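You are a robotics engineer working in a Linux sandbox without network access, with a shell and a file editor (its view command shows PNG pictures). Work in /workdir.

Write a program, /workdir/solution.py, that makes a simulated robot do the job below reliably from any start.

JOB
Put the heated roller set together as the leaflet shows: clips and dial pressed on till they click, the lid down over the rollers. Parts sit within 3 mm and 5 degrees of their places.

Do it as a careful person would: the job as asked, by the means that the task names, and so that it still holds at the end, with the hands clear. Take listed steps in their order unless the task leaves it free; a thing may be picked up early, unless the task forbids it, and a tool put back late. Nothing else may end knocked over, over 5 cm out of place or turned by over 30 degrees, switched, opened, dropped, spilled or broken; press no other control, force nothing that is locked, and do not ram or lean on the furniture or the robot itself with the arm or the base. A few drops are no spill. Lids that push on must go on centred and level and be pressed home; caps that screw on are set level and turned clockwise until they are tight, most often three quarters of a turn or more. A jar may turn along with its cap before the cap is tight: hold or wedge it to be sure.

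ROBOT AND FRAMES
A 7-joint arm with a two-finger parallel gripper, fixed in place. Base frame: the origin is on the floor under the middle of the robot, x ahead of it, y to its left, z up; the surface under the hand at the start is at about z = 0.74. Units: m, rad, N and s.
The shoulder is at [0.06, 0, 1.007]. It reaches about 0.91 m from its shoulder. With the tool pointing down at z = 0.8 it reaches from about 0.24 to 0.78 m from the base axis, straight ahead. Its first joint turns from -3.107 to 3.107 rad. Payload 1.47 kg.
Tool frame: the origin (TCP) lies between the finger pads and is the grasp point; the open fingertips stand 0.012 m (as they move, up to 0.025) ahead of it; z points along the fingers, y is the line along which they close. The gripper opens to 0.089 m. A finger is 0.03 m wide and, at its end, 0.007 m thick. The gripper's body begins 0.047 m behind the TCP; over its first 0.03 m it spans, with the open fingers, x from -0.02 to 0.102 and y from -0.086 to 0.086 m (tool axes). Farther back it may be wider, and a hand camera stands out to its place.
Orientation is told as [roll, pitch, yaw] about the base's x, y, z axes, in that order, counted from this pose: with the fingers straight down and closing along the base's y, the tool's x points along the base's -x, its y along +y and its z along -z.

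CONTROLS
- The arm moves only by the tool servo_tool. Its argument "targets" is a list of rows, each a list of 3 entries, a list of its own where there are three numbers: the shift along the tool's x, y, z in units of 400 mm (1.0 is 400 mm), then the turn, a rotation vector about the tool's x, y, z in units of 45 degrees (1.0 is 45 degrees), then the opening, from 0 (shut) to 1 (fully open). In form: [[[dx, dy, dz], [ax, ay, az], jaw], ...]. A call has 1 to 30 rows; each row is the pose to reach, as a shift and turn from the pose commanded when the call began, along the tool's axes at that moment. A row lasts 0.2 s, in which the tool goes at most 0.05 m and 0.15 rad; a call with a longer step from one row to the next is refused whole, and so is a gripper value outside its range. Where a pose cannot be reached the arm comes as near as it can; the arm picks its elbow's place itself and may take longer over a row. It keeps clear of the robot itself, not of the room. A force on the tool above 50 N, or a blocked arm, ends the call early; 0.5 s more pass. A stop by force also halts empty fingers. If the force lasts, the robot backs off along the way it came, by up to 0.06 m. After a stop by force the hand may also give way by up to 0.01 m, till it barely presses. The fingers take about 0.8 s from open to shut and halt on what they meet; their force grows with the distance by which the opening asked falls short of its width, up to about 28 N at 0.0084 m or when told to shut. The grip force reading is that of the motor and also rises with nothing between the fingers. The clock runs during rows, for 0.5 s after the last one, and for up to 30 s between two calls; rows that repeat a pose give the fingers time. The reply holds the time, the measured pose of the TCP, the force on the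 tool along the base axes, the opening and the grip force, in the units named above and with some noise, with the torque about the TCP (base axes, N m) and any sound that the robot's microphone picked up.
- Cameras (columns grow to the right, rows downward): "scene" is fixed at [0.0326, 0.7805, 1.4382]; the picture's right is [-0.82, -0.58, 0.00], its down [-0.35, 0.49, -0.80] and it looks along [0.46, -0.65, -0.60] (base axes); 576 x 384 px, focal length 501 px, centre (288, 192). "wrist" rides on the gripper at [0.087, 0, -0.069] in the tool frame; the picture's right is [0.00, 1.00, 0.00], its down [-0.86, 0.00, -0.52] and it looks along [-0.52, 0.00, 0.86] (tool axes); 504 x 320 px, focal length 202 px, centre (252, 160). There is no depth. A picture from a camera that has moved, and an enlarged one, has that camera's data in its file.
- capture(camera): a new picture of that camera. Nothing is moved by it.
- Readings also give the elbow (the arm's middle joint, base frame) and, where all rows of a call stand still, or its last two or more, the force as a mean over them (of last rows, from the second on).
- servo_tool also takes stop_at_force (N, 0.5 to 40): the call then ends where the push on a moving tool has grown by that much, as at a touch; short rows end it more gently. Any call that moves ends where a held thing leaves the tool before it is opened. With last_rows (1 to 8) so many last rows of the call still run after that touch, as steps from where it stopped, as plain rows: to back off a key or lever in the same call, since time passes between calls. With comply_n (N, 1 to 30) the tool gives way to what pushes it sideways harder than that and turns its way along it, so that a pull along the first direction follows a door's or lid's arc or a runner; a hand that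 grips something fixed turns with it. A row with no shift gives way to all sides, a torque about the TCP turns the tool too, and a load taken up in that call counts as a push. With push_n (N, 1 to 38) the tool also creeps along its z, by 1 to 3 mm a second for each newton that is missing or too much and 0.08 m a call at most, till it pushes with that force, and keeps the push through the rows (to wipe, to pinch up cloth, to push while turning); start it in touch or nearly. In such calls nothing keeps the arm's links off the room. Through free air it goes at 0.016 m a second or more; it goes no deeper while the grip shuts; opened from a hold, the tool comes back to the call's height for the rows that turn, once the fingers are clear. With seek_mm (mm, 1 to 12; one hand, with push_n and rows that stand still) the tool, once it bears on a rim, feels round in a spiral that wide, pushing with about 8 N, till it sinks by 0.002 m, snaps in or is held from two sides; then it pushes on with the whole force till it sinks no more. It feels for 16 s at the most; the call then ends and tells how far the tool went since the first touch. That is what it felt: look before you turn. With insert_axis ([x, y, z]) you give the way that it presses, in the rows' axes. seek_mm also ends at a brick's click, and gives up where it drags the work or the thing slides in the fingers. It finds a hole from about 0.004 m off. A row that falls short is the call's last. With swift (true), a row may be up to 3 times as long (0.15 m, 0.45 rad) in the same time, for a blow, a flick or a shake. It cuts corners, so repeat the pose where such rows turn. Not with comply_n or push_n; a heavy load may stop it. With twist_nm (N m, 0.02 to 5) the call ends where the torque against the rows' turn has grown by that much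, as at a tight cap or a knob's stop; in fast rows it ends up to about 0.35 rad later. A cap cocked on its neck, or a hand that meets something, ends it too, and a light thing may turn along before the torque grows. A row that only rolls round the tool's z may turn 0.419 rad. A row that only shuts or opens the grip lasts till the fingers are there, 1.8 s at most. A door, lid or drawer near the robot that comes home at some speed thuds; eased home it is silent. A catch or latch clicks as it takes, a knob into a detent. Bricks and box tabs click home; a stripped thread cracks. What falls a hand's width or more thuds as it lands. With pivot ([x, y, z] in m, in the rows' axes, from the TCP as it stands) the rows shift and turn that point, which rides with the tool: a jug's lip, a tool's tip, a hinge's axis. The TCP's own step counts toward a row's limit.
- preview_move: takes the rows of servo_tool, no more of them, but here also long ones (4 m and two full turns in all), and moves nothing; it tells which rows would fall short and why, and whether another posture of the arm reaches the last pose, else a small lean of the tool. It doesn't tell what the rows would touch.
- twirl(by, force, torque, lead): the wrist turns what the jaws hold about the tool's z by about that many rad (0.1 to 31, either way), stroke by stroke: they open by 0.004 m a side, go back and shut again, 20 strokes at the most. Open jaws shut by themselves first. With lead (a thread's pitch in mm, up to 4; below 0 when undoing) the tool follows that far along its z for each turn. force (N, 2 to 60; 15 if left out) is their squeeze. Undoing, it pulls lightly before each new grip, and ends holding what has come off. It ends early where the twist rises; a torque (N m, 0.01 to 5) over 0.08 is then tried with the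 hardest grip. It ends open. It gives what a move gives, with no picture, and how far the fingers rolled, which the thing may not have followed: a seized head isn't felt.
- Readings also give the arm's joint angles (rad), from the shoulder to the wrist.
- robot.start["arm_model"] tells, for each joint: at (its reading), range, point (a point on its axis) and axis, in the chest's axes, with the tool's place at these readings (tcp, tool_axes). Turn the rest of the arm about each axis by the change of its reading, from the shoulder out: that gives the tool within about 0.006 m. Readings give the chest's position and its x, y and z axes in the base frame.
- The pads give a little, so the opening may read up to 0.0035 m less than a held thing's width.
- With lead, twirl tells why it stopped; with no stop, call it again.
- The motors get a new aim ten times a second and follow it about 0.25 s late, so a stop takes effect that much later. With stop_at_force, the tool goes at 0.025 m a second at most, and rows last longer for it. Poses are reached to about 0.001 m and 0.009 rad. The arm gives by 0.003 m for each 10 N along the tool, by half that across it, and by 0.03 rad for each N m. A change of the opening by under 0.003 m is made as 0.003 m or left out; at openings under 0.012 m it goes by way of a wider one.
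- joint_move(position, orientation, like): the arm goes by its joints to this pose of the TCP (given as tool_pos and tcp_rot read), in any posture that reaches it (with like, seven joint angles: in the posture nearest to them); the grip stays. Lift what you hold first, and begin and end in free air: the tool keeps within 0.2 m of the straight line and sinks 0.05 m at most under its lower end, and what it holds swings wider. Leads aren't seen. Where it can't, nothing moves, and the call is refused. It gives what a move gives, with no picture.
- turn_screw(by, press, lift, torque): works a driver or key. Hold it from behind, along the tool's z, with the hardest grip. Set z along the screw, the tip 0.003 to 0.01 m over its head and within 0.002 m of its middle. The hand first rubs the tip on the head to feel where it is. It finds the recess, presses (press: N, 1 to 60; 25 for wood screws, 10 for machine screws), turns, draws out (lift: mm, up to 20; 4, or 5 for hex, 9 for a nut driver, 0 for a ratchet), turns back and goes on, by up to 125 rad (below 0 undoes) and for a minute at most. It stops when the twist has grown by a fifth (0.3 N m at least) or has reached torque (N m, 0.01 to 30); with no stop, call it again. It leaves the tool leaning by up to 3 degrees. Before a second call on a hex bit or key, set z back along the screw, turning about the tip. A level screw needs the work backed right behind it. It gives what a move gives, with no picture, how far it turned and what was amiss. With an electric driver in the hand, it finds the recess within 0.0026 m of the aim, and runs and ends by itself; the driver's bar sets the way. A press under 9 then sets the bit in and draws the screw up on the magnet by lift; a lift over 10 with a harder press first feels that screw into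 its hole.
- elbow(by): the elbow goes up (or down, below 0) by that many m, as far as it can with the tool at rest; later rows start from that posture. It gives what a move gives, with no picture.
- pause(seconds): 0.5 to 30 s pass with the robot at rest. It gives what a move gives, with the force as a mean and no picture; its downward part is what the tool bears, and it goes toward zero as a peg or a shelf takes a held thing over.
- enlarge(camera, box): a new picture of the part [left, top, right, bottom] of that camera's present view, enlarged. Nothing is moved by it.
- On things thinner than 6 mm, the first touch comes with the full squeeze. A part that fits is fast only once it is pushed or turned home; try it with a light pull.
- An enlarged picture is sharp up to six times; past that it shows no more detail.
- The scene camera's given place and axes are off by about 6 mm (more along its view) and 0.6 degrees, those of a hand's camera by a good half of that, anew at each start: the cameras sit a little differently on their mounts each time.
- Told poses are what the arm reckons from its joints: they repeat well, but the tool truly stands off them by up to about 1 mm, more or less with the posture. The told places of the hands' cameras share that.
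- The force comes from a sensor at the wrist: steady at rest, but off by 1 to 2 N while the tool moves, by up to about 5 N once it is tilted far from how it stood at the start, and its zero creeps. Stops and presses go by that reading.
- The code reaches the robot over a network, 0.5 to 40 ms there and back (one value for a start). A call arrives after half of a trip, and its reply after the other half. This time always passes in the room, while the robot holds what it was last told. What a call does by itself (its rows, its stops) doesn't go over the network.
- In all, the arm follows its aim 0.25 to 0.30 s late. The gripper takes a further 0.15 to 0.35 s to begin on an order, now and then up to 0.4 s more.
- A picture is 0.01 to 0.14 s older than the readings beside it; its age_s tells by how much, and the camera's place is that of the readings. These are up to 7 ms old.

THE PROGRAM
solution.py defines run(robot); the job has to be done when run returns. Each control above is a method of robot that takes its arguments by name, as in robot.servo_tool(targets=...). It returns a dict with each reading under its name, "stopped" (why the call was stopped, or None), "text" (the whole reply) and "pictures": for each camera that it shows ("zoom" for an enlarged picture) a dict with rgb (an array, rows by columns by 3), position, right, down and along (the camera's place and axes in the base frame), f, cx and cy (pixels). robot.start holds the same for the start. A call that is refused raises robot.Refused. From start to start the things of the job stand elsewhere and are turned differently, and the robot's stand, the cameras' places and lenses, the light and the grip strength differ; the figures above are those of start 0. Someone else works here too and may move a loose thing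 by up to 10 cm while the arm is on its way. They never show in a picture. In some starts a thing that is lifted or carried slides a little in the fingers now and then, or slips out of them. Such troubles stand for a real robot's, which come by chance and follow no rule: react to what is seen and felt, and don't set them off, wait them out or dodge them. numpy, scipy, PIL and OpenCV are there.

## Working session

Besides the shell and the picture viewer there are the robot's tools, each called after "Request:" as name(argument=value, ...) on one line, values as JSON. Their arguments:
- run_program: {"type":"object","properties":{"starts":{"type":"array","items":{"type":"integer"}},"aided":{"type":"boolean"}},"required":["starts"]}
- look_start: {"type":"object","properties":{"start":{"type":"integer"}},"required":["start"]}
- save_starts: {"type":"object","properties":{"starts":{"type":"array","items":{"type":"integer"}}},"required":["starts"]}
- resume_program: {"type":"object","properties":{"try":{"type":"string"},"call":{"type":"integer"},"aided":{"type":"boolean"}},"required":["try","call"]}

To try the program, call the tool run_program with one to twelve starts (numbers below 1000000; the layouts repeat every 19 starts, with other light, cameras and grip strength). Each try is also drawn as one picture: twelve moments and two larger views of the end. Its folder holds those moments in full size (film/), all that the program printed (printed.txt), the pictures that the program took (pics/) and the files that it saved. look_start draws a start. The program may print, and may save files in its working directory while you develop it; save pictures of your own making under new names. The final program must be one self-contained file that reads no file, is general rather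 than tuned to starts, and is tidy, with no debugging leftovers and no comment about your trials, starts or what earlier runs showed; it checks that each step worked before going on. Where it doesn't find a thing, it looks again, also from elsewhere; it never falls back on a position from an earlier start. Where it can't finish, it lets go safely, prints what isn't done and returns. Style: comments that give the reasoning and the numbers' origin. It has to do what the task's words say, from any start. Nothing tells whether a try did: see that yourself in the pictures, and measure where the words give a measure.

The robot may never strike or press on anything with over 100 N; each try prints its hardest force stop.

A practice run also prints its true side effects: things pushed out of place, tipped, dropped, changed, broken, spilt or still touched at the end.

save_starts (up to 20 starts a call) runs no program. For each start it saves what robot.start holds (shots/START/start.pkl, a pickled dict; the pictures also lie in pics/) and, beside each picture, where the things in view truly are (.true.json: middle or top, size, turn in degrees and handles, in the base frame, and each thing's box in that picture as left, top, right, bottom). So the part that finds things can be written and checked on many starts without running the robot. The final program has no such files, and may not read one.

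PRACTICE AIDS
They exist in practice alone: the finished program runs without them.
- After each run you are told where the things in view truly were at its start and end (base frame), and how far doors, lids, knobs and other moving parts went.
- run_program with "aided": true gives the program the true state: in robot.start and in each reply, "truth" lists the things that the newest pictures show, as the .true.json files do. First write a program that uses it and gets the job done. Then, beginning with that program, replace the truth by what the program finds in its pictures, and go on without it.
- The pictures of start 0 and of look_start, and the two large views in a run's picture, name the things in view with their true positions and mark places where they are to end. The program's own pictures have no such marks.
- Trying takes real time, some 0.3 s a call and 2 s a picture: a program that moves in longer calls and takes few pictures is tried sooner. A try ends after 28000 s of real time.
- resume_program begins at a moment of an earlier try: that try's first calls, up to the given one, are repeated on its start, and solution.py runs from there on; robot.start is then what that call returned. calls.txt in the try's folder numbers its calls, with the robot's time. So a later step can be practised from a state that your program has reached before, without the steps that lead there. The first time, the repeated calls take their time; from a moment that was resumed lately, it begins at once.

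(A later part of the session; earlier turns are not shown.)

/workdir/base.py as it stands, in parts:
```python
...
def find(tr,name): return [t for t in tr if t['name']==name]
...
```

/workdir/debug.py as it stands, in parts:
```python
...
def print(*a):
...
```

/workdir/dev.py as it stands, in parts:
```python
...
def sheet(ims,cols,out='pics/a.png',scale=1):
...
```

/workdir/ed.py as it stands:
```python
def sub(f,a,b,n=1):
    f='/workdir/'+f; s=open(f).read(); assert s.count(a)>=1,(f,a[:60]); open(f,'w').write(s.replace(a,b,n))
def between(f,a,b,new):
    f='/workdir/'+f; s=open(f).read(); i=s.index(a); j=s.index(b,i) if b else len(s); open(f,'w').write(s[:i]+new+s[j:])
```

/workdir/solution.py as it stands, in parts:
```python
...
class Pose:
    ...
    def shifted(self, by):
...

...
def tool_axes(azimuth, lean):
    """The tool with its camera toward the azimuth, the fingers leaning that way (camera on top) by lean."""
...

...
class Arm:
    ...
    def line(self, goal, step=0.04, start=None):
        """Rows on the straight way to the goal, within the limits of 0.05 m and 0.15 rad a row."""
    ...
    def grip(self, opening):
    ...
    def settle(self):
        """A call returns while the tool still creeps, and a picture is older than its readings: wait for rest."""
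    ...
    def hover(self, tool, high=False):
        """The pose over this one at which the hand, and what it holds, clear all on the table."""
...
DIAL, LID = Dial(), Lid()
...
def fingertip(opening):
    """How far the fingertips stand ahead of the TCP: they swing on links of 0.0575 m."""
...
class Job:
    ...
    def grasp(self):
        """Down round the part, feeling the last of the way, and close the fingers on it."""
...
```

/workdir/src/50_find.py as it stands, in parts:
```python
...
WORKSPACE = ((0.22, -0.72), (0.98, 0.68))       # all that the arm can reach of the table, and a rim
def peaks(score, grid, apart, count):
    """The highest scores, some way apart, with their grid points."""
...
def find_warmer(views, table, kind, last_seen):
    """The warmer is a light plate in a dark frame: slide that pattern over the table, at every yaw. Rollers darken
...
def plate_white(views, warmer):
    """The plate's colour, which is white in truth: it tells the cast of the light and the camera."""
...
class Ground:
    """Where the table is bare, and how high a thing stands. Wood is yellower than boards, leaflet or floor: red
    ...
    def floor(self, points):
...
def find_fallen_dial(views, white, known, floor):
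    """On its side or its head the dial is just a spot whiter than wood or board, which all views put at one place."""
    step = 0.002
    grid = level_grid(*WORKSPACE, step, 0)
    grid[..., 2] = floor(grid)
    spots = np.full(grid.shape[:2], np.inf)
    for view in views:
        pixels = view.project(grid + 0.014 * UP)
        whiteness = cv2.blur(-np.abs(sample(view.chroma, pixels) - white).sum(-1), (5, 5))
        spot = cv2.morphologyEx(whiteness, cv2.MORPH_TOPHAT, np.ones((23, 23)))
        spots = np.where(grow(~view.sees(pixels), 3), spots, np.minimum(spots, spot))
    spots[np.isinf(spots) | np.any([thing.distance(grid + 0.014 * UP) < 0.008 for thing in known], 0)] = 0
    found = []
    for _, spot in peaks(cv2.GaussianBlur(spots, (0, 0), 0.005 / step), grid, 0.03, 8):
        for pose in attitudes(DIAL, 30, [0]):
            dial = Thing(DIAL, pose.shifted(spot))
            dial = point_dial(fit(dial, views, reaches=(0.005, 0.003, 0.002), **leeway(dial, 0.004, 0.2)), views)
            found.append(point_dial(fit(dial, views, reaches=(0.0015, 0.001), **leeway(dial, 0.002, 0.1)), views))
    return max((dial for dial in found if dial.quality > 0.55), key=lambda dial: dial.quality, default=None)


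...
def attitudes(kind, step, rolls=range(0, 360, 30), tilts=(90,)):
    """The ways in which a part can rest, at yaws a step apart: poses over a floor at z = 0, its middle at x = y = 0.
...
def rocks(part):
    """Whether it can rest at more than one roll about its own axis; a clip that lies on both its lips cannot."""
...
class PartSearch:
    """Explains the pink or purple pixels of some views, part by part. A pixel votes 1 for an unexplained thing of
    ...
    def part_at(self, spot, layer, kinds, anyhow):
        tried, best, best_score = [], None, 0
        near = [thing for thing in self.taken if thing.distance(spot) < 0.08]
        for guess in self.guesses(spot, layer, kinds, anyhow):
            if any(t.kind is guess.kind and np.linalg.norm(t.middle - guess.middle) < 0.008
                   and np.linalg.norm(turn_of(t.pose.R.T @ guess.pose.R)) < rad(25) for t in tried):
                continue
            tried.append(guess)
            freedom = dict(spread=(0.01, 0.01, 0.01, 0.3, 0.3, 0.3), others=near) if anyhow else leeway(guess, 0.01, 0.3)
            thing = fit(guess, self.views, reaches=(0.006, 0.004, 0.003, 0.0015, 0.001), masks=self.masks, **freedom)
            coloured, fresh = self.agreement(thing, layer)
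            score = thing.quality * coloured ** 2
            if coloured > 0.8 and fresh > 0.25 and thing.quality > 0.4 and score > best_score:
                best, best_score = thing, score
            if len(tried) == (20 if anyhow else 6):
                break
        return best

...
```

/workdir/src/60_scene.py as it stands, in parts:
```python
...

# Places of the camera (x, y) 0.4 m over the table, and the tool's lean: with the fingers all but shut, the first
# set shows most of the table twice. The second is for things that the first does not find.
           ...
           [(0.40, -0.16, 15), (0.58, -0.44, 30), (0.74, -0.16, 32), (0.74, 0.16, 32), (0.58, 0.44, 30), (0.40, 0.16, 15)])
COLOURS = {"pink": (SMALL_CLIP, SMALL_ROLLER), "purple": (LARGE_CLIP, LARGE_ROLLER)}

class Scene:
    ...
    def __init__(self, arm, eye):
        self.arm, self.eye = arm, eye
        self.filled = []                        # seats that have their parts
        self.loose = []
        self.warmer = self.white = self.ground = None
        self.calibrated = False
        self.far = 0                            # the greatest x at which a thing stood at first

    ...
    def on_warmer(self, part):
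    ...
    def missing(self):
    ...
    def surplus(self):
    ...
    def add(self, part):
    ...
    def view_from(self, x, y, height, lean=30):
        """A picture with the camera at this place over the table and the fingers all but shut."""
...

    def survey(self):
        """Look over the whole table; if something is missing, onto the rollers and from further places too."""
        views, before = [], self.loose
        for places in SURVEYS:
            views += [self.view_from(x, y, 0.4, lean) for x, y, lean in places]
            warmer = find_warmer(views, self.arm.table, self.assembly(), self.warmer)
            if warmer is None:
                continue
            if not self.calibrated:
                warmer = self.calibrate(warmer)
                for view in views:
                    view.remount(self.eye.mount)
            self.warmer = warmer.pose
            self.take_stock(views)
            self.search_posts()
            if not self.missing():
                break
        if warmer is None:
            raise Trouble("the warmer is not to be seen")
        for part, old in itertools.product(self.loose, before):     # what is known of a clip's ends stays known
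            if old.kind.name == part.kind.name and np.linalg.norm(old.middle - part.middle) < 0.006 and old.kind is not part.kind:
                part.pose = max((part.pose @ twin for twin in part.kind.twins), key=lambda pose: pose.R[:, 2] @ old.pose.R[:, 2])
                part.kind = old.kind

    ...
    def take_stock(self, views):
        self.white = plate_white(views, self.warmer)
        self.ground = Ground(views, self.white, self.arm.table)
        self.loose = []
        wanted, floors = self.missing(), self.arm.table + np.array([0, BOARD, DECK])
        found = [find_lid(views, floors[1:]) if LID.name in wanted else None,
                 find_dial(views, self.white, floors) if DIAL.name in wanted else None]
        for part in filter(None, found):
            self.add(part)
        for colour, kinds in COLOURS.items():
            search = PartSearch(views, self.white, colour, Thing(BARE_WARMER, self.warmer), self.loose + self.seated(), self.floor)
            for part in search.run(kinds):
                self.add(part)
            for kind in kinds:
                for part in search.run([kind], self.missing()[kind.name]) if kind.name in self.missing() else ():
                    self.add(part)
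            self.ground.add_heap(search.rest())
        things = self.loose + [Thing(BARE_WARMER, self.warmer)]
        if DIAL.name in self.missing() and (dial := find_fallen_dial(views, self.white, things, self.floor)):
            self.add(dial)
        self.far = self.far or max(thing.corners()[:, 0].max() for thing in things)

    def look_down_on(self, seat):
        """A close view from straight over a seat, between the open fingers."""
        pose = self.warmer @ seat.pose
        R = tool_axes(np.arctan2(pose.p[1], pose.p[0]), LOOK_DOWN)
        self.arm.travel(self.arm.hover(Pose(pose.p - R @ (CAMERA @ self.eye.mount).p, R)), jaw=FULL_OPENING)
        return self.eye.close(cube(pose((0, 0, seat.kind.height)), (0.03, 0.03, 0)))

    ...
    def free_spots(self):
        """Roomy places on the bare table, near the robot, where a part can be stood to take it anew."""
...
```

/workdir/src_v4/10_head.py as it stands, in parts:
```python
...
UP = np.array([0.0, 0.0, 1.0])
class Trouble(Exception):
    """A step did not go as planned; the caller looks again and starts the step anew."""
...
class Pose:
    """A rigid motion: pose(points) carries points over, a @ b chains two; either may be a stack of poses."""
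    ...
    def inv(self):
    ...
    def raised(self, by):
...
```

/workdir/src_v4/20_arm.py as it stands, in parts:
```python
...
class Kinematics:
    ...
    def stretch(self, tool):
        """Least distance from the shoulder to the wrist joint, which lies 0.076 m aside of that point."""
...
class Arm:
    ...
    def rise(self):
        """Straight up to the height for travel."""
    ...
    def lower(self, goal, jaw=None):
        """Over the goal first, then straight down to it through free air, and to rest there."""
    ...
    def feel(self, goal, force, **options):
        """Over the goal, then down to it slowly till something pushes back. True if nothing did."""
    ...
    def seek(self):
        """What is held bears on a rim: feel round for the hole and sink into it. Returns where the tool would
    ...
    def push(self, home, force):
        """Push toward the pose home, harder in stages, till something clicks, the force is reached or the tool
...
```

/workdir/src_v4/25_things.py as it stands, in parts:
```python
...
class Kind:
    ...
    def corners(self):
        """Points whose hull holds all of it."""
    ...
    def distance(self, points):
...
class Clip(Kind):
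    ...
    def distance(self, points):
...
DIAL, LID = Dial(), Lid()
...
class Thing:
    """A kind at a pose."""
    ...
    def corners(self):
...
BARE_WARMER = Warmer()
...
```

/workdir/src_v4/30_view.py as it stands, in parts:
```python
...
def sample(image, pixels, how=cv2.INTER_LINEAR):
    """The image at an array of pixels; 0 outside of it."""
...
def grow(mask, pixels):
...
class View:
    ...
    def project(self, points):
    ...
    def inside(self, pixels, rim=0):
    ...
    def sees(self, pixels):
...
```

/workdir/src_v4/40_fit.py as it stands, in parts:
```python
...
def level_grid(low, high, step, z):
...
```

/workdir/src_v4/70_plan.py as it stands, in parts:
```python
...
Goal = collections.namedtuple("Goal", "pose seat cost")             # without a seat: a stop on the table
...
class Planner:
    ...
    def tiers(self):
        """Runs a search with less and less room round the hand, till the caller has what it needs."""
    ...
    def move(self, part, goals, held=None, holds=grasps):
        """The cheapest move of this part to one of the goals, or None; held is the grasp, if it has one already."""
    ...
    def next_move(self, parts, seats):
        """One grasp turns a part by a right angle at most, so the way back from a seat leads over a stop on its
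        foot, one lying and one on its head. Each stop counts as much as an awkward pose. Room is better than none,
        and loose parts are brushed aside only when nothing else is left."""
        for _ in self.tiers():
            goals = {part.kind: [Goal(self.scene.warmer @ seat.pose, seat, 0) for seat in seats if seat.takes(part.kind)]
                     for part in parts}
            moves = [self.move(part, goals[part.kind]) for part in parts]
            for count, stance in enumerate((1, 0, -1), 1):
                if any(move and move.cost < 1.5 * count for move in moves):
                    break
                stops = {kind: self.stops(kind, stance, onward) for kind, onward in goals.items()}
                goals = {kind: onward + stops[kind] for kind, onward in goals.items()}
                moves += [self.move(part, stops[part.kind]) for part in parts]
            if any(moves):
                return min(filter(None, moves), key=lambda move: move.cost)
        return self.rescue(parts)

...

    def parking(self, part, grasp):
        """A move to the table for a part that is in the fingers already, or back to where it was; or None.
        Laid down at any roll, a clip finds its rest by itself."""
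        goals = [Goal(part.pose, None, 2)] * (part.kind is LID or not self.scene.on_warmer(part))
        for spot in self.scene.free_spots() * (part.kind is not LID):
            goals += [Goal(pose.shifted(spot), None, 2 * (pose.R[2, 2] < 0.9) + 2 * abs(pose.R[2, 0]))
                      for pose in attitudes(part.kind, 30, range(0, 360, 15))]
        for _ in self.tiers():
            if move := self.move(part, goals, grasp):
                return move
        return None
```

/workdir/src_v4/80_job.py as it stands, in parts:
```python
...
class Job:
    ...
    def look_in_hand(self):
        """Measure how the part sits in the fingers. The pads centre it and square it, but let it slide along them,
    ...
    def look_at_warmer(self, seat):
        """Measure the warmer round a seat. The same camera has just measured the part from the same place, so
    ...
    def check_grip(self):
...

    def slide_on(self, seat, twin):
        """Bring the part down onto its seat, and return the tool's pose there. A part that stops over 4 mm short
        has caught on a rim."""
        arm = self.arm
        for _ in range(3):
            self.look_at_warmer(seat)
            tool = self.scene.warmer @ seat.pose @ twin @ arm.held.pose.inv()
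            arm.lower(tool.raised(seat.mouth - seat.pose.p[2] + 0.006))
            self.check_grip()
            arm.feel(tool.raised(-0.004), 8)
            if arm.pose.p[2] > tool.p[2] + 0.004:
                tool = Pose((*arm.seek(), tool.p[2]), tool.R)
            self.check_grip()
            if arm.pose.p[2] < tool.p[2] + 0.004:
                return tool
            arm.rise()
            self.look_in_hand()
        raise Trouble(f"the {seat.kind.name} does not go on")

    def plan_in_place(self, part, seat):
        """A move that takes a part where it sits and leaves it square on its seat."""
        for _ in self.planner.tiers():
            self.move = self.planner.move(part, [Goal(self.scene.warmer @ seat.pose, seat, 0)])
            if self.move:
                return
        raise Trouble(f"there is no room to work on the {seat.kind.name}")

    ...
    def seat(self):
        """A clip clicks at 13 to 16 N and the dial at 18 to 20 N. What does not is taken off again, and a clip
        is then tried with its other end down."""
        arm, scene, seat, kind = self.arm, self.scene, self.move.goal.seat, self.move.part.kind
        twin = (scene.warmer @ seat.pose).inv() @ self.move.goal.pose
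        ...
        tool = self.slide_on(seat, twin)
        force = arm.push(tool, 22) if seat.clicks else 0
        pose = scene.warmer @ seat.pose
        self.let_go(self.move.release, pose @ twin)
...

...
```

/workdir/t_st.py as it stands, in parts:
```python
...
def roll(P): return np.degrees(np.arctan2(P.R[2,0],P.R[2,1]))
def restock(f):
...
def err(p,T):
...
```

View /workdir/pics/a.png

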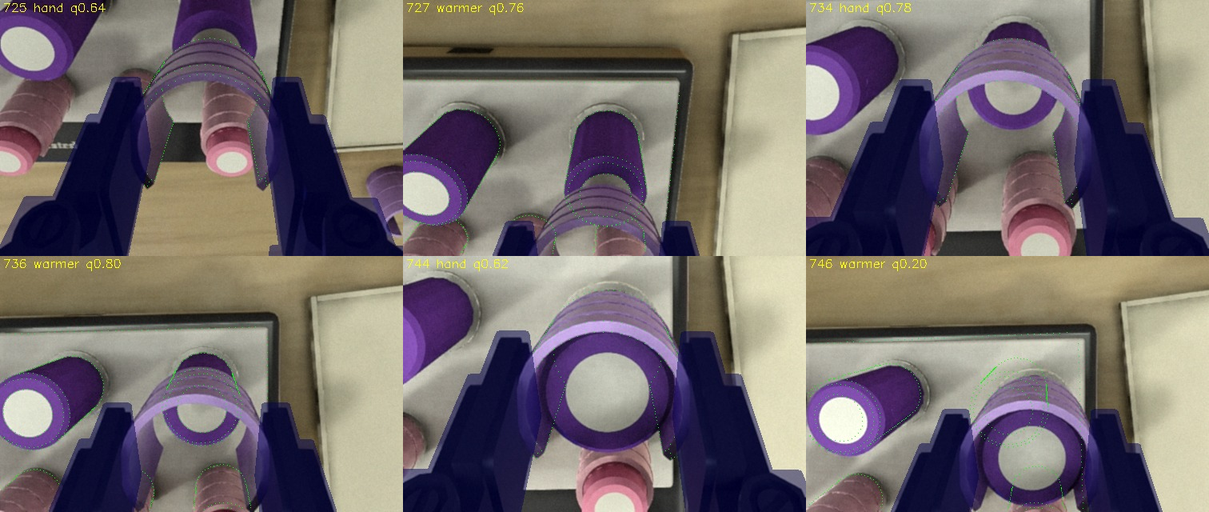

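```bash
cd /workdir && cat runs/*/printed.txt | grep -o "the [a-z ]* slipped" | sort | uniq -c; grep -l "roller slipped\|lid slipped" runs/*/printed.txt; cat t_slips.py; python3 t_slips.py 026 2>&1 | cut -c1-170 | tail -30
```

```text
      1 the dial slipped
     20 the large clip slipped
      1 the large roller slipped
     24 the small clip slipped
      1 the small roller slipped
runs/021_start44/printed.txt
runs/021_start50/printed.txt
import sys,glob,re
for d in sorted(glob.glob(f'runs/{sys.argv[1]}_start*')):
    L=open(d+'/log.txt').read().split('\n'); calls={int(l.split()[0]):l.split()[3] for l in open(d+'/calls.txt') if l[0].isdigit()}
    for i,l in enumerate(L):
        if 'slipped' in l:
            n=int(l[1:l.index(']')]); j=max(k for k in range(i) if ' MOVE ' in L[k]); steps=[re.match(r'\[\d+\] +(\w+ ?\d*)',x)[1].strip() for x in L[j+1:i]]
            g=[int(x[1:x.index(']')]) for x in L[j:i] if 'feel 6' in x]
            nx=[x for x in L[i:] if ' MOVE ' in x or 'Looking' in x][1:2]
            print(d[-2:],n,calls[n][:5],f'+{n-g[-1]}',re.sub(r'cost.*-> (\w+).*',r'\1',L[j][L[j].index('MOVE')+5:]),steps[-3:],'=>',re.sub(r'cost.*','',nx[0][nx[0].index(']')+1:])[:60] if nx else '')
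67 480 servo +7 small clip! [ 0.6503 -0.0363  0.8119] st-1 table ['feel 6', 'stays', 'STOPPED'] =>  MOVE small clip [ 0.5119 -0.2037  0.7559] st0 
67 705 servo +2 small clip [ 0.7398 -0.3954  0.7585] st0 table ['look', 'feel 6', 'STOPPED'] =>  MOVE small clip [ 0.6991 -0.3925  0.7642] st0 
68 621 servo +6 small clip [ 0.6284 -0.1414  0.7558] st0 table ['hand', 'HEARD', 'STOPPED'] =>  MOVE large clip [0.4439 0.1712 0.7519] st0 
70 597 servo +3 large clip! [ 0.444  -0.408   0.7618] st-1 table ['look', 'feel 6', 'STOPPED'] =>  MOVE large clip [ 0.3815 -0.2847  0.7531] st0 
72 70 servo +3 dial [ 0.6768 -0.2081  0.7566] st1 seat ['feel 6', 'HEARD', 'STOPPED'] =>  MOVE dial [ 0.6829 -0.1476  0.7528] st0 
72 553 servo +3 small clip [ 0.4467 -0.2951  0.7505] st0 table ['look', 'feel 6', 'STOPPED'] =>  MOVE small clip [ 0.3738 -0.1863  0.7557] st0 
72 667 servo +3 large clip [ 0.4646 -0.3982  0.7548] st0 table ['look', 'feel 6', 'STOPPED'] =>  MOVE large clip [ 0.3177 -0.2414  0.7538] st0 
73 588 servo +2 large clip [ 0.7164 -0.4372  0.7613] st0 table ['look', 'feel 6', 'STOPPED'] =>  MOVE large clip! [0.4962 0.0201 0.7612] st-1 
76 470 servo +3 small clip [ 0.444  -0.248   0.7631] st1 seat ['look', 'feel 6', 'STOPPED'] =>  MOVE small clip [ 0.5222 -0.14    0.77  ] st1 
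76 596 servo +10 small clip [ 0.6575 -0.1372  0.7582] st0 table ['feel 6', 'hand', 'STOPPED'] =>  MOVE small clip [ 0.4101 -0.2452  0.7565] st0 
76 926 servo +3 large clip! [0.38   0.324  0.7631] st1 seat ['look', 'feel 6', 'STOPPED'] =>  MOVE large clip [0.4311 0.4491 0.7607] st0 
```

```bash
cd /workdir && python3 - <<'E'
from ed import *
between('src/60_scene.py','# Places of the camera (x, y)','COLOURS =','''# Places of the camera (x, y) 0.4 m over the table, and the tool's lean. With the fingers all but shut, the middle
# and the sides together show most of the table twice; the rest is for things that those do not find.
MIDDLE = [(0.46, 0, 30), (0.68, 0, 25)]
SIDES = [(0.68, 0.32, 25), (0.46, 0.32, 30), (0.46, -0.32, 30), (0.68, -0.32, 25)]
ELSEWHERE = [(0.58, -0.42, 30), (0.74, -0.16, 32), (0.74, 0.16, 32), (0.58, 0.42, 30), (0.40, 0.16, 15), (0.40, -0.16, 15)]
''')
sub('src/60_scene.py','''        self.far = 0 ''','''        self.barred = []                        # places for the camera that the arm did not get to
        self.far = 0 ''')
between('src/60_scene.py','    def survey(self):','            warmer = find_warmer(','''    def look_from(self, places):
        """Walls may stand at the table's ends: the camera keeps 0.17 m from those, as far as they have been seen."""
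        right, left = self.ground.ends if self.ground else (-0.4, 0.4)
        views = []
        for x, y, lean in [place for place in places if place not in self.barred]:
            self.barred.append((x, y, lean))
            views.append(self.view_from(x, np.clip(y, right + 0.17, left - 0.17), 0.4, lean))
            self.barred.pop()
        return views

    def survey(self):
        """Look over the whole table; if something is missing, onto the rollers and from further places too."""
        views, before = self.look_from(MIDDLE), self.loose
        if self.ground is None and (warmer := find_warmer(views, self.arm.table, BARE_WARMER, None)):
            self.ground = Ground(views, plate_white(views, warmer.pose), self.arm.table)
        for places in (SIDES, ELSEWHERE):
            views += self.look_from(places)
''')
between('src/80_job.py','    def slide_on(self, seat, twin):','    def plan_in_place(','''    def slide_on(self, seat, twin):
        """Bring the part down toward its seat, and return the tool's pose for that. A part that stops over 4 mm
        short has caught on a rim, and is drawn back if feeling round does not help; but a clip that is 12 mm or
        more onto its roller is cocked, and would take the roller along."""
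        arm = self.arm
        depth = seat.mouth - seat.pose.p[2]
        for _ in range(3):
            self.look_at_warmer(seat)
            tool = self.scene.warmer @ seat.pose @ twin @ arm.held.pose.inv()
            arm.lower(tool.raised(depth + 0.006))
            self.check_grip()
            arm.feel(tool.raised(-0.004), 8)
            if arm.pose.p[2] > tool.p[2] + 0.004:
                tool = Pose((*arm.seek(), tool.p[2]), tool.R)
            self.check_grip()
            if arm.pose.p[2] < tool.p[2] + (depth - 0.012 if isinstance(seat.kind, Clip) else 0.004):
                return tool
            arm.rise()
            self.look_in_hand()
        raise Trouble(f"the {seat.kind.name} does not go on")

''')
sub('src/80_job.py','''        force = arm.push(tool, 22) if seat.clicks else 0
''','''        force = arm.push(tool, 22) if seat.clicks and arm.pose.p[2] < tool.p[2] + 0.004 else 0     # let go, it drops down
''')
E
cat > t_x.py <<'E'
from t_st import *
_a=PartSearch.agreement
def ag(self,t,l):
    r=_a(self,t,l)
    if np.hypot(*(t.middle-(0.642,0.242,0))[:2])<0.02: print(t.kind.name,t.stance,'q%.2f sup%d col%.2f fresh%.2f'%(t.quality,t.support,*r))
    return r
PartSearch.agreement=ag
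for f in ('s0239','s0438'):
    d,job,views=restock(f'runs/026_start75/{f}.pkl'); job.scene.take_stock(views); print()
    print(Ground([views[5],views[2]],job.scene.white,0.74).ends)
d,job,views=restock('runs/026_start74/s0714.pkl');print(Ground([views[5],views[2]],job.scene.white,0.74).ends)
E
python3 t_x.py
```

```text
small roller 1 q0.66 sup457 col0.95 fresh0.93
small roller -1 q0.84 sup189 col0.85 fresh0.81
small clip 1 q0.29 sup202 col0.78 fresh0.77
small clip 1 q0.30 sup229 col0.76 fresh0.74
small clip 1 q0.30 sup212 col0.77 fresh0.76
small clip 1 q0.33 sup258 col0.76 fresh0.73

[-0.528  0.548]
small roller 1 q0.63 sup442 col0.95 fresh0.93
small roller -1 q0.83 sup185 col0.84 fresh0.80
small clip 1 q0.28 sup195 col0.78 fresh0.76
small clip 1 q0.27 sup209 col0.75 fresh0.73
small clip 1 q0.35 sup253 col0.77 fresh0.74
small clip 1 q0.31 sup240 col0.75 fresh0.73

[-0.524  0.548]
[-0.528  0.396]
```

```bash
cd /workdir && python3 - <<'E'
from ed import *
sub('src/50_find.py',"            score = thing.quality * coloured ** 2\n","            score = thing.quality * coloured ** 2 * thing.support ** 0.25      # a pose that hides its edges fits easily\n")
E
cat exp7.py; ls runs/025_start62/d*.pkl; cat > t_st2.py <<'E'
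from t_st import *
RUN=sys.argv[2] if len(sys.argv)>2 else '021'
for dd in sorted(glob.glob(f'runs/{RUN}_start*'))[int(sys.argv[1])::2]:
    F=[x for x in sorted(glob.glob(dd+'/s*.pkl')) if x[-8:-4].isdigit()]
    for f in F[:1]+F[1:][:2]:
        d,job,views=restock(f); t=time.process_time(); job.scene.take_stock(views)
        print(f[-12:-4],dict(job.scene.missing()) or '',dict(job.scene.surplus()) or '',*[f'{p.kind.name[0]}{p.kind.name[6]} st{p.stance} q{p.quality:.2f} r{roll(p.pose):.0f} e{err(p,d["truth"])[0]:.1f}' for p in job.scene.loose if p.kind.colour and ((rocks(p) and isinstance(p.kind,Clip) and abs(roll(p.pose))<170) or err(p,d["truth"])[0]>4.5 or (isinstance(p.kind,Roller) and p.stance<1))],end=' | ',flush=True)
E
(timeout 570 python3 t_st2.py 0 026 > /tmp/w0 &  timeout 570 python3 t_st2.py 1 026 > /tmp/w1; wait); cat /tmp/w0 /tmp/w1
```

```text
def _work7(self):
    arm, sc, P = self.arm, self.scene, self.planner; sc.survey()
    def dial(): return [p for p in sc.loose if p.kind is DIAL][0]
    def shots(k):
        V = [sc.view_from(x, y, 0.4, lean) for x, y, lean in SURVEYS[0]]
        _pk.dump(dict(survey=[_dump(v) for v in V], mount=(sc.eye.mount.p, sc.eye.mount.R), warmer=(sc.warmer.p, sc.warmer.R), table=arm.table, truth=_recent(), guess=(dial().pose.p, dial().pose.R), filled=[[s in sc.filled for s in st] for st in STEPS]), open(f'd{k}.pkl', 'wb'))
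        _log('DROP', [(t['centre'], t['tilt']) for t in _recent() if 'dial' in t['name']], dial().middle)
    board = dial().middle * (1, 1, 0) + (0, 0, arm.table + BOARD)
    for k, (stance, spots) in enumerate(((0, sc.free_spots()), (-1, [board]), (0, [board]), (-1, sc.free_spots()))):
        goals = [Goal(pose.shifted(s), None, 0) for s in spots for pose in attitudes(DIAL, 30) if Thing(DIAL, pose).stance == stance]
        for attempt in range(3):
            for _ in P.tiers():
                self.move = P.move(dial(), goals)
                if self.move: break
            if not self.move: _log('DROP no move', k); break
            try:
                if self.take(): self.carry(); self.set_down(); shots(k); break
            except Trouble as t: _log('TROUBLE', t); self.free_hand()
Job.work = _work7
Job.leave = lambda self: None
runs/025_start62/d0.pkl
runs/025_start62/d2.pkl
runs/025_start62/d3.pkl
67/s0060   | 67/s0519   sc st0 q0.70 r150 e-1.0 | 67/s0745   | 69/s0061   | 69/s0786   | 71/s0060   | 73/s0061   | 73/s0627   | 73/s0721   | 75/s0239   | 75/s0438   | 75/s0480   | 77/s0059   sc st0 q0.60 r1 e4.7 lc st0 q0.69 r-1 e4.7 lc st0 q0.54 r0 e5.0 | 68/s0058   | 68/s0287   | 68/s0696   | 70/s0060   | 70/s0638   | 70/s0709   | 72/s0059   | 72/s0108   | 72/s0592   | 74/s0062   | 74/s0548   | 74/s0714 {'small clip': 1}  | 76/s0062   | 76/s0142   | 76/s0510   | 78/s0121   | 78/s0345   | 
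```

```bash
cd /workdir && cat > t_x.py <<'E'
from t_st import *
d,job,views=restock('runs/025_start62/d2.pkl'); c=[t for t in d['truth'] if 'dial' in t['name']]; print(c); g=Thing(DIAL,Pose(*d['guess'])); ims=[]
for v in views:
    p=v.project(g.middle)
    if v.inside(p,30) and v.sees(p[None])[0]:
        x,y=np.round(p).astype(int); ims.append(cv2.resize(np.pad(v.rgb,((60,60),(60,60),(0,0)))[y:y+120,x:x+120].astype(np.uint8),None,fx=3,fy=3,interpolation=cv2.INTER_CUBIC))
sheet(ims,4)
E
python3 t_x.py
```

```text
Traceback (most recent call last):
  File "/workdir/t_x.py", line 2, in <module>
    d,job,views=restock('runs/025_start62/d2.pkl'); c=[t for t in d['truth'] if 'dial' in t['name']]; print(c); g=Thing(DIAL,Pose(*d['guess'])); ims=[]
                ~~~~~~~^^^^^^^^^^^^^^^^^^^^^^^^^^^
  File "/workdir/t_st.py", line 5, in restock
    d=pickle.load(open(f,'rb')); job=state(sorted(glob.glob(f[:f.rindex('/')]+'/m*.pkl'))[0]); sc=job.scene
                                           ~~~~~~~~~~~~~~~~~~~~~~~~~~~~~~~~~~~~~~~~~~~~~~^^^
IndexError: list index out of range
```

View /workdir/pics/a.png

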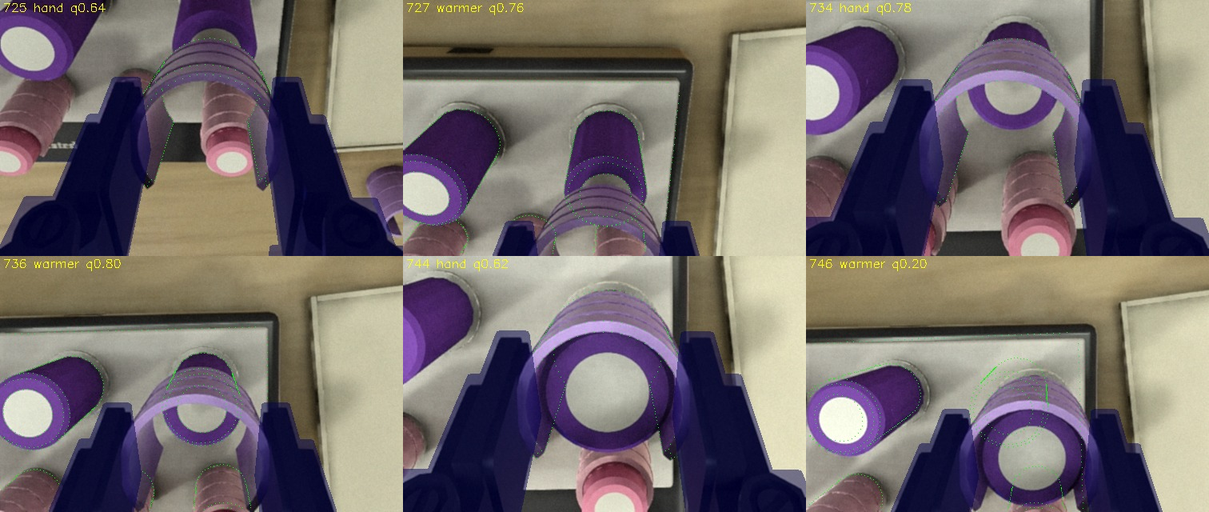

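```bash
cd /workdir && cp runs/022_start62/m0059.pkl runs/025_start62/ && python3 t_x.py
```

```text
[]
```

View /workdir/pics/a.png

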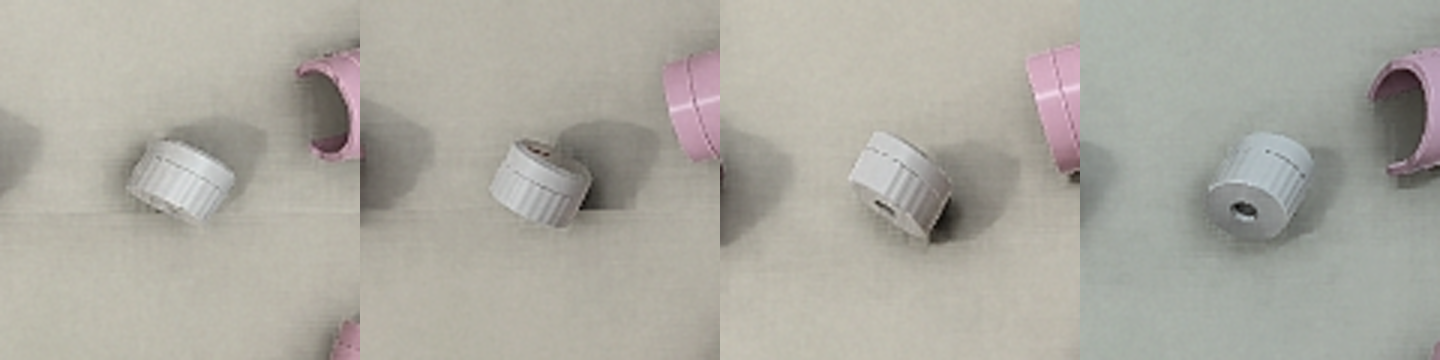

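```bash
cd /workdir && python3 - <<'E'
from ed import *
between('src/50_find.py','def find_fallen_dial(','    found = []\n    for _, spot in peaks(cv2.GaussianBlur(spots','''def find_fallen_dial(views, white, known, floor):
    """On its side or its head the dial is just a spot less yellow than the wood or board round it, and neither
    pink nor purple, which all views put at one place."""
    step = 0.002
    grid = level_grid(*WORKSPACE, step, 0)
    grid[..., 2] = floor(grid)
    spots = np.full(grid.shape[:2], np.inf)
    for view in views:
        pixels = view.project(grid + 0.014 * UP)
        red, blue = np.moveaxis(cv2.blur(sample(view.chroma, pixels) - white, (5, 5)), -1, 0)
        spot = cv2.morphologyEx(np.where(red + 0.6 * blue < 0.12, blue - red, -1), cv2.MORPH_TOPHAT, np.ones((23, 23)))
        spots = np.where(grow(~view.sees(pixels), 3), spots, np.minimum(spots, spot))
    spots[np.isinf(spots) | np.any([thing.distance(grid + 0.014 * UP) < 0.008 for thing in known], 0)] = 0
''')
E
cat > t_x.py <<'E'
from t_st import *
_p=dev.peaks
for f in ('025_start62/d0','025_start62/d2','025_start62/d3','026_start72/s0108'):
    d,job,views=restock(f'runs/{f}.pkl'); sc=job.scene; g=Thing(DIAL,Pose(*d['guess'])).middle if 'guess' in d else (0.6829,-0.1476,0.7528); S=[]
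    def pk(score,grid,apart,count):
        r=list(_p(score,grid,apart,count)); S[:]=r; return r
    dev.peaks=pk; _ff=dev.find_fallen_dial
    def ff(*a):
        r=_ff(*a); print(f,[(round(float(s),3),round(float(np.hypot(*(p-g)[:2]))*1000)) for s,p in S]); return r
    dev.find_fallen_dial=ff; sc.take_stock(views); dev.find_fallen_dial=_ff
    print('  ',[(p.middle-g,p.stance,round(p.quality,2)) for p in sc.loose if p.kind is DIAL])
E
python3 t_x.py
```

```text
025_start62/d0 [(0.744, 242), (0.62, 545), (0.586, 447), (0.552, 685), (0.548, 421), (0.5, 564), (0.392, 334), (0.357, 660)]
   []
025_start62/d2 [(0.758, 101), (0.653, 687), (0.637, 725), (0.604, 585), (0.548, 187), (0.548, 757), (0.496, 712), (0.375, 541)]
   []
025_start62/d3 [(0.76, 417), (0.63, 880), (0.585, 782), (0.548, 368), (0.532, 1012), (0.512, 898), (0.374, 655), (0.362, 925)]
   []
026_start72/s0108 [(0.891, 183), (0.764, 583), (0.715, 309), (0.68, 244), (0.591, 193), (0.561, 189), (0.513, 307), (0.49, 539)]
   []
```

```bash
cd /workdir && python3 - <<'E'
from ed import *
sub('src/50_find.py',"        spot = cv2.morphologyEx(np.where(red + 0.6 * blue < 0.12, blue - red, -1), cv2.MORPH_TOPHAT, np.ones((23, 23)))\n",
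"""        plain = grow(red + 0.6 * blue > 0.12, 2) == 0
        spot = plain * cv2.morphologyEx(np.where(plain, blue - red, 1), cv2.MORPH_TOPHAT, np.ones((23, 23)))
""")
E
python3 t_x.py
```

```text
025_start62/d0 [(0.193, 3), (0.167, 401), (0.158, 261), (0.149, 242), (0.146, 560), (0.137, 459), (0.137, 432), (0.135, 341)]
   [(array([-0.0002,  0.0003, -0.0006]), np.int64(0), np.float64(0.73))]
025_start62/d2 [(0.175, 454), (0.172, 427), (0.154, 423), (0.148, 551), (0.145, 465), (0.14, 478), (0.136, 501), (0.136, 429)]
   []
025_start62/d3 [(0.337, 2), (0.17, 136), (0.163, 252), (0.15, 237), (0.146, 275), (0.143, 140), (0.141, 156), (0.136, 172)]
   [(array([-0.0015,  0.0003, -0.0002]), np.int64(-1), np.float64(0.94))]
026_start72/s0108 [(0.267, 1), (0.118, 580), (0.087, 140), (0.082, 145), (0.07, 576), (0.061, 149), (0.059, 145), (0.058, 731)]
   [(array([ 0., -0., -0.]), np.int64(0), np.float64(0.7))]
```

```bash
cd /workdir && cat > t_y.py <<'E'
from t_st import *
_p=dev.peaks
d,job,views=restock(f'runs/025_start62/d2.pkl'); sc=job.scene; g=Thing(DIAL,Pose(*d['guess'])).middle; _ff=dev.find_fallen_dial
def pk(score,grid,apart,count):
    r=list(_p(score,grid,apart,40)); print([(round(float(s),2),*np.round(p[:2],2).tolist()) for s,p in r if p[0]<0.86],g,sc.far); return []
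def ff(*a): dev.peaks=pk; _ff(*a); dev.peaks=_p
dev.find_fallen_dial=ff; sc.take_stock(views)
E
python3 t_y.py
```

```text
[(0.18, 0.22, -0.36), (0.17, 0.22, -0.15), (0.15, 0.23, -0.12), (0.15, 0.22, -0.55), (0.14, 0.22, -0.39), (0.14, 0.22, -0.42), (0.14, 0.22, -0.46), (0.14, 0.22, -0.28), (0.13, 0.23, -0.25), (0.13, 0.23, -0.22), (0.12, 0.22, -0.09), (0.12, 0.22, -0.05), (0.11, 0.22, 0.27), (0.11, 0.22, 0.57), (0.11, 0.22, 0.3), (0.11, 0.22, -0.33), (0.1, 0.22, 0.42), (0.1, 0.22, -0.02), (0.1, 0.22, 0.07), (0.1, 0.22, 0.6), (0.1, 0.22, 0.46), (0.1, 0.22, 0.39), (0.1, 0.22, 0.11), (0.1, 0.22, 0.15), (0.1, 0.23, 0.24), (0.1, 0.22, 0.33), (0.09, 0.22, 0.36), (0.09, 0.22, 0.01), (0.09, 0.22, 0.63), (0.09, 0.22, 0.04), (0.06, 0.24, -0.57), (0.05, 0.48, 0.65)] [ 0.6443 -0.1953  0.7621] 0.8187089306128438
```

```bash
cd /workdir && python3 - <<'E'
from ed import *
sub('src/50_find.py','def find_fallen_dial(views, white, known, floor):','def find_fallen_dial(views, white, known, floor, stretch):')
sub('src/50_find.py','''which all views put at one place."""
    step = 0.002
    grid = level_grid(*WORKSPACE, step, 0)''','''which all views put at one place. Only that stretch of x is searched."""
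    step = 0.002
    grid = level_grid(*WORKSPACE, step, 0)''')
sub('src/50_find.py','''for thing in known], 0)] = 0
''','''for thing in known], 0)] = 0
    spots *= (grid[..., 0] > stretch[0]) & (grid[..., 0] < stretch[1])
''')
between('src/60_scene.py','        if DIAL.name in self.missing() and (dial','    def look_down_on','''        self.far = self.far or max(thing.corners()[:, 0].max() for thing in things)
        if DIAL.name in self.missing():
            if dial := find_fallen_dial(views, self.white, things, self.floor, (self.ground.front + 0.02, self.far + 0.04)):
                self.add(dial)

''')
E
python3 t_y.py | cut -c1-600; python3 t_x.py
```

```text
[(0.05, 0.48, 0.65), (0.05, 0.82, 0.65), (0.05, 0.65, -0.19), (0.05, 0.77, 0.02), (0.05, 0.78, 0.65), (0.05, 0.76, -0.58), (0.04, 0.66, 0.65), (0.04, 0.68, 0.03), (0.04, 0.51, 0.65), (0.04, 0.35, 0.56), (0.04, 0.85, 0.65), (0.04, 0.39, 0.52), (0.04, 0.32, 0.57), (0.04, 0.69, 0.65), (0.04, 0.72, 0.02), (0.04, 0.73, -0.58), (0.04, 0.36, 0.25), (0.03, 0.62, 0.65), (0.03, 0.57, 0.65), (0.03, 0.69, -0.58), (0.03, 0.32, 0.36), (0.03, 0.34, 0.3), (0.03, 0.75, 0.65), (0.03, 0.27, -0.54), (0.03, 0.85, -0.58), (0.03, 0.65, -0.58), (0.03, 0.57, 0.55), (0.03, 0.28, -0.4), (0.03, 0.79, -0.58), (0.03, 0.44,
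025_start62/d0 [(0.193, 3), (0.062, 688), (0.052, 319), (0.046, 229), (0.046, 623), (0.046, 784), (0.045, 767), (0.044, 688)]
   [(array([-0.0002,  0.0003, -0.0006]), np.int64(0), np.float64(0.73))]
025_start62/d2 [(0.051, 863), (0.05, 866), (0.048, 2), (0.047, 249), (0.045, 856), (0.045, 404), (0.044, 846), (0.044, 224)]
   [(array([-0.0004,  0.0003, -0.0016]), np.int64(0), np.float64(0.73))]
025_start62/d3 [(0.337, 2), (0.053, 1016), (0.052, 1113), (0.05, 555), (0.047, 1053), (0.046, 1097), (0.044, 500), (0.041, 920)]
   [(array([-0.0015,  0.0003, -0.0002]), np.int64(-1), np.float64(0.94))]
026_start72/s0108 [(0.267, 1), (0.118, 580), (0.07, 576), (0.061, 149), (0.058, 731), (0.057, 132), (0.042, 510), (0.039, 131)]
   [(array([ 0., -0., -0.]), np.int64(0), np.float64(0.7))]
```

```bash
cd /workdir && python3 - <<'E'
from ed import *
sub('src/50_find.py','floor, stretch):','floor, area):')
sub('src/50_find.py',''' Only that stretch of x is searched."""
    step = 0.002
    grid = level_grid(*WORKSPACE, step, 0)''','''"""
    step = 0.002
    grid = level_grid(*area, step, 0)''')
sub('src/50_find.py','''    spots *= (grid[..., 0] > stretch[0]) & (grid[..., 0] < stretch[1])
''','')
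sub('src/50_find.py','0.005 / step), grid, 0.03, 8)','0.005 / step), grid, 0.03, 12)')
between('src/60_scene.py','        if DIAL.name in self.missing():\n','    def look_down_on','''        area = (self.ground.front + 0.01, self.ground.ends[0] + 0.01), (self.far + 0.04, self.ground.ends[1] - 0.01)
        if DIAL.name in self.missing() and (dial := find_fallen_dial(views, self.white, things, self.floor, area)):
            self.add(dial)

''')
between('src/70_plan.py','    def parking(self','        for _ in self.tiers():\n            if move := self.move(part, goals, grasp)','''    def parking(self, part, grasp):
        """A move to the table for a part that is in the fingers already, or back to where it was; or None.
        Laid down at any roll, a clip finds its rest by itself. At the worst the fingers point straight down,
        and it is let go however it hangs in them."""
        goals = [Goal(part.pose, None, 2)] * (part.kind is LID or not self.scene.on_warmer(part))
        hanging = Pose(R=tool_axes(0, 0)) @ grasp.tool.inv()
        hanging = hanging.raised(max(fingertip(grasp.width) + 0.004, -hanging(part.kind.corners)[:, 2].min()))
        for spot in self.scene.free_spots() * (part.kind is not LID):
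            goals += [Goal(pose.shifted(spot), None, 2 * (pose.R[2, 2] < 0.9) + 2 * abs(pose.R[2, 0]))
                      for pose in attitudes(part.kind, 30, range(0, 360, 15))] + [Goal(hanging.shifted(spot), None, 10)]
''')
E
python3 t_x.py | cut -c1-120
cat > exp8.py <<'E'
_carry8 = Job.carry; _DONE8 = []
def _c8(self):
    arm = self.arm
    if self.move.part.kind is LID and not _DONE8:
        _DONE8.append(1); f = float(open('/workdir/exp.txt').read())
        goal = arm.hover(self.move.goal.pose @ arm.held.pose.inv()); rows = arm.line(goal, 0.005); arm.move(rows[int(f * (len(rows) - 1))])
        arm.held = None; arm.grip(0.05); arm.settle(); raise Trouble('the lid slipped (staged)')
    _carry8(self)
Job.carry = _c8
E
./build.sh; cat exp8.py >> solution.py; grep -n "MOVE lid" runs/026_start77/log.txt; ls runs/026_start77/m*.pkl | tail -1
```

```text
025_start62/d0 [(0.193, 3), (0.161, 515), (0.158, 496), (0.14, 479), (0.126, 463), (0.113, 449), (0.098, 433), (0.083, 4
   [(array([-0.0002,  0.0003, -0.0006]), np.int64(0), np.float64(0.73))]
025_start62/d2 [(0.172, 527), (0.156, 499), (0.144, 472), (0.134, 446), (0.119, 420), (0.111, 393), (0.104, 368), (0.082
   [(array([-0.0004,  0.0003, -0.0016]), np.int64(0), np.float64(0.73))]
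025_start62/d3 [(0.337, 2), (0.172, 813), (0.166, 788), (0.148, 766), (0.137, 743), (0.124, 721), (0.117, 700), (0.108, 
   [(array([-0.0015,  0.0003, -0.0002]), np.int64(-1), np.float64(0.94))]
026_start72/s0108 [(0.41, 286), (0.403, 358), (0.397, 313), (0.385, 260), (0.355, 234), (0.348, 131), (0.347, 190), (0.3
   []
2244 solution.py
174:[634] MOVE lid [0.7007 0.2447 0.8022] st1 cost 0.1 m0.004 L10 tw-6 w0.024 -> seat [ 0.6266 -0.056   0.7813] up1 L10 tw21 0s
runs/026_start77/m0634.pkl
```

```bash
cd /workdir && python3 - <<'E'
from ed import *
sub('src/50_find.py','grid = level_grid(*area, step, 0)','grid = level_grid(*WORKSPACE, step, 0)')
sub('src/50_find.py','''for thing in known], 0)] = 0
''','''for thing in known], 0)] = 0
    spots *= ((grid[..., :2] > area[0]) & (grid[..., :2] < area[1])).all(-1)
''')
sub('src/60_scene.py','(self.ground.front + 0.01, self.ground.ends[0] + 0.01), (self.far + 0.04, self.ground.ends[1] - 0.01)','(self.ground.front + 0.02, self.ground.ends[0] + 0.02), (self.far + 0.04, self.ground.ends[1] - 0.02)')
E
python3 t_x.py | cut -c1-120; ./build.sh; cat exp8.py >> solution.py; echo /workdir/runs/026_start77/m0634.pkl > resume.txt; echo 0.5 > exp.txt
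```

```text
025_start62/d0 [(0.193, 3), (0.052, 319), (0.046, 229), (0.043, 356), (0.041, 610), (0.041, 282), (0.037, 560), (0.036, 
   [(array([-0.0002,  0.0003, -0.0006]), np.int64(0), np.float64(0.73))]
025_start62/d2 [(0.048, 2), (0.047, 249), (0.044, 224), (0.041, 816), (0.037, 762), (0.037, 829), (0.036, 231), (0.036, 
   [(array([-0.0004,  0.0003, -0.0016]), np.int64(0), np.float64(0.73))]
025_start62/d3 [(0.337, 2), (0.05, 555), (0.044, 500), (0.041, 920), (0.039, 921), (0.038, 46), (0.036, 654), (0.036, 52
   [(array([-0.0015,  0.0003, -0.0002]), np.int64(-1), np.float64(0.94))]
026_start72/s0108 [(0.267, 1), (0.061, 149), (0.057, 132), (0.05, 728), (0.042, 510), (0.039, 131), (0.038, 104), (0.037
   [(array([ 0., -0., -0.]), np.int64(0), np.float64(0.7))]
2245 solution.py
```

Request:
resume_program(try="026_start77", call=634, aided=true)

```text
start 77: the program ran to its end; ended at 1763 s after 798 calls; force stops 0; side effects: none; picture: runs/027_start77/film.png
truly, at the start (base frame, m): roller warmer middle [0.605, -0.055, 0.786], turned -90.0 degrees; large roller middle [0.528, 0.327, 0.778], turned 175.0 degrees; large roller middle [0.415, 0.075, 0.77], turned -124.0 degrees; large roller middle [0.585, 0.245, 0.778], turned -90.0 degrees; small roller middle [0.411, 0.262, 0.77], turned 171.0 degrees; small roller middle [0.562, 0.173, 0.778], turned -82.0 degrees; small roller middle [0.582, 0.32, 0.778], turned -90.0 degrees; small roller middle [0.757, 0.043, 0.77], turned -140.0 degrees; warmer lid middle [0.7, 0.245, 0.799], turned -90.0 degrees; large roller clip middle [0.54, -0.399, 0.765], turned 176.0 degrees; large roller clip middle [0.55, -0.45, 0.765], turned -10.0 degrees; large roller clip middle [0.613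, -0.348, 0.77], turned -60.0 degrees; small roller clip middle [0.468, -0.299, 0.753], turned -21.0 degrees; small roller clip middle [0.678, -0.249, 0.761], turned 101.0 degrees; small roller clip middle [0.681, -0.433, 0.761], turned -165.0 degrees; small roller clip middle [0.631, -0.26, 0.761], turned -149.0 degrees
truly, at the end (base frame, m): roller warmer middle [0.604, -0.055, 0.786], turned -90.0 degrees; large roller middle [0.66, 0.023, 0.816], turned 142.0 degrees; large roller middle [0.659, -0.133, 0.816], turned -144.0 degrees; large roller middle [0.66, -0.056, 0.816], turned -117.0 degrees; small roller middle [0.591, -0.142, 0.816], turned 118.0 degrees; small roller middle [0.593, -0.026, 0.816], turned -100.0 degrees; small roller middle [0.592, 0.032, 0.816], turned -125.0 degrees; small roller middle [0.593, -0.084, 0.816], turned -143.0 degrees; warmer lid middle [0.688, 0.115, 0.822], turned -87.0 degrees; large roller clip middle [0.663, -0.056, 0.812], turned -91.0 degrees; large roller clip middle [0.663, -0.134, 0.812], turned -91.0 degrees; large roller clip middle [0.664, 0.023, 0.812], turned -90.0 degrees; small roller clip middle [0.595, 0.032, 0.812], turned -87.0 degrees; small roller clip middle [0.595, -0.026, 0.812], turned -90.0 degrees; small roller clip middle [0.594, -0.142, 0.812], turned -90.0 degrees; small roller clip middle [0.595, -0.084, 0.812], turned -90.0 degrees
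Looking again: the lid slipped (staged).
Looking again: the arm falls short of the pose.
Looking again: the arm falls short of the pose.
Looking again: the arm falls short of the pose.
Looking again: the arm falls short of the pose.
Looking again: there is no room to work on the large clip.
Looking again: there is no room to work on the large clip.
Looking again: there is no room to work on the large clip.
Looking again: there is no room to work on the large clip.
Looking again: there is no room to work on the large clip.
Looking again: there is no room to work on the large clip.
Looking again: there is no room to work on the large clip.
Not done; not in place: 1 x lid
```

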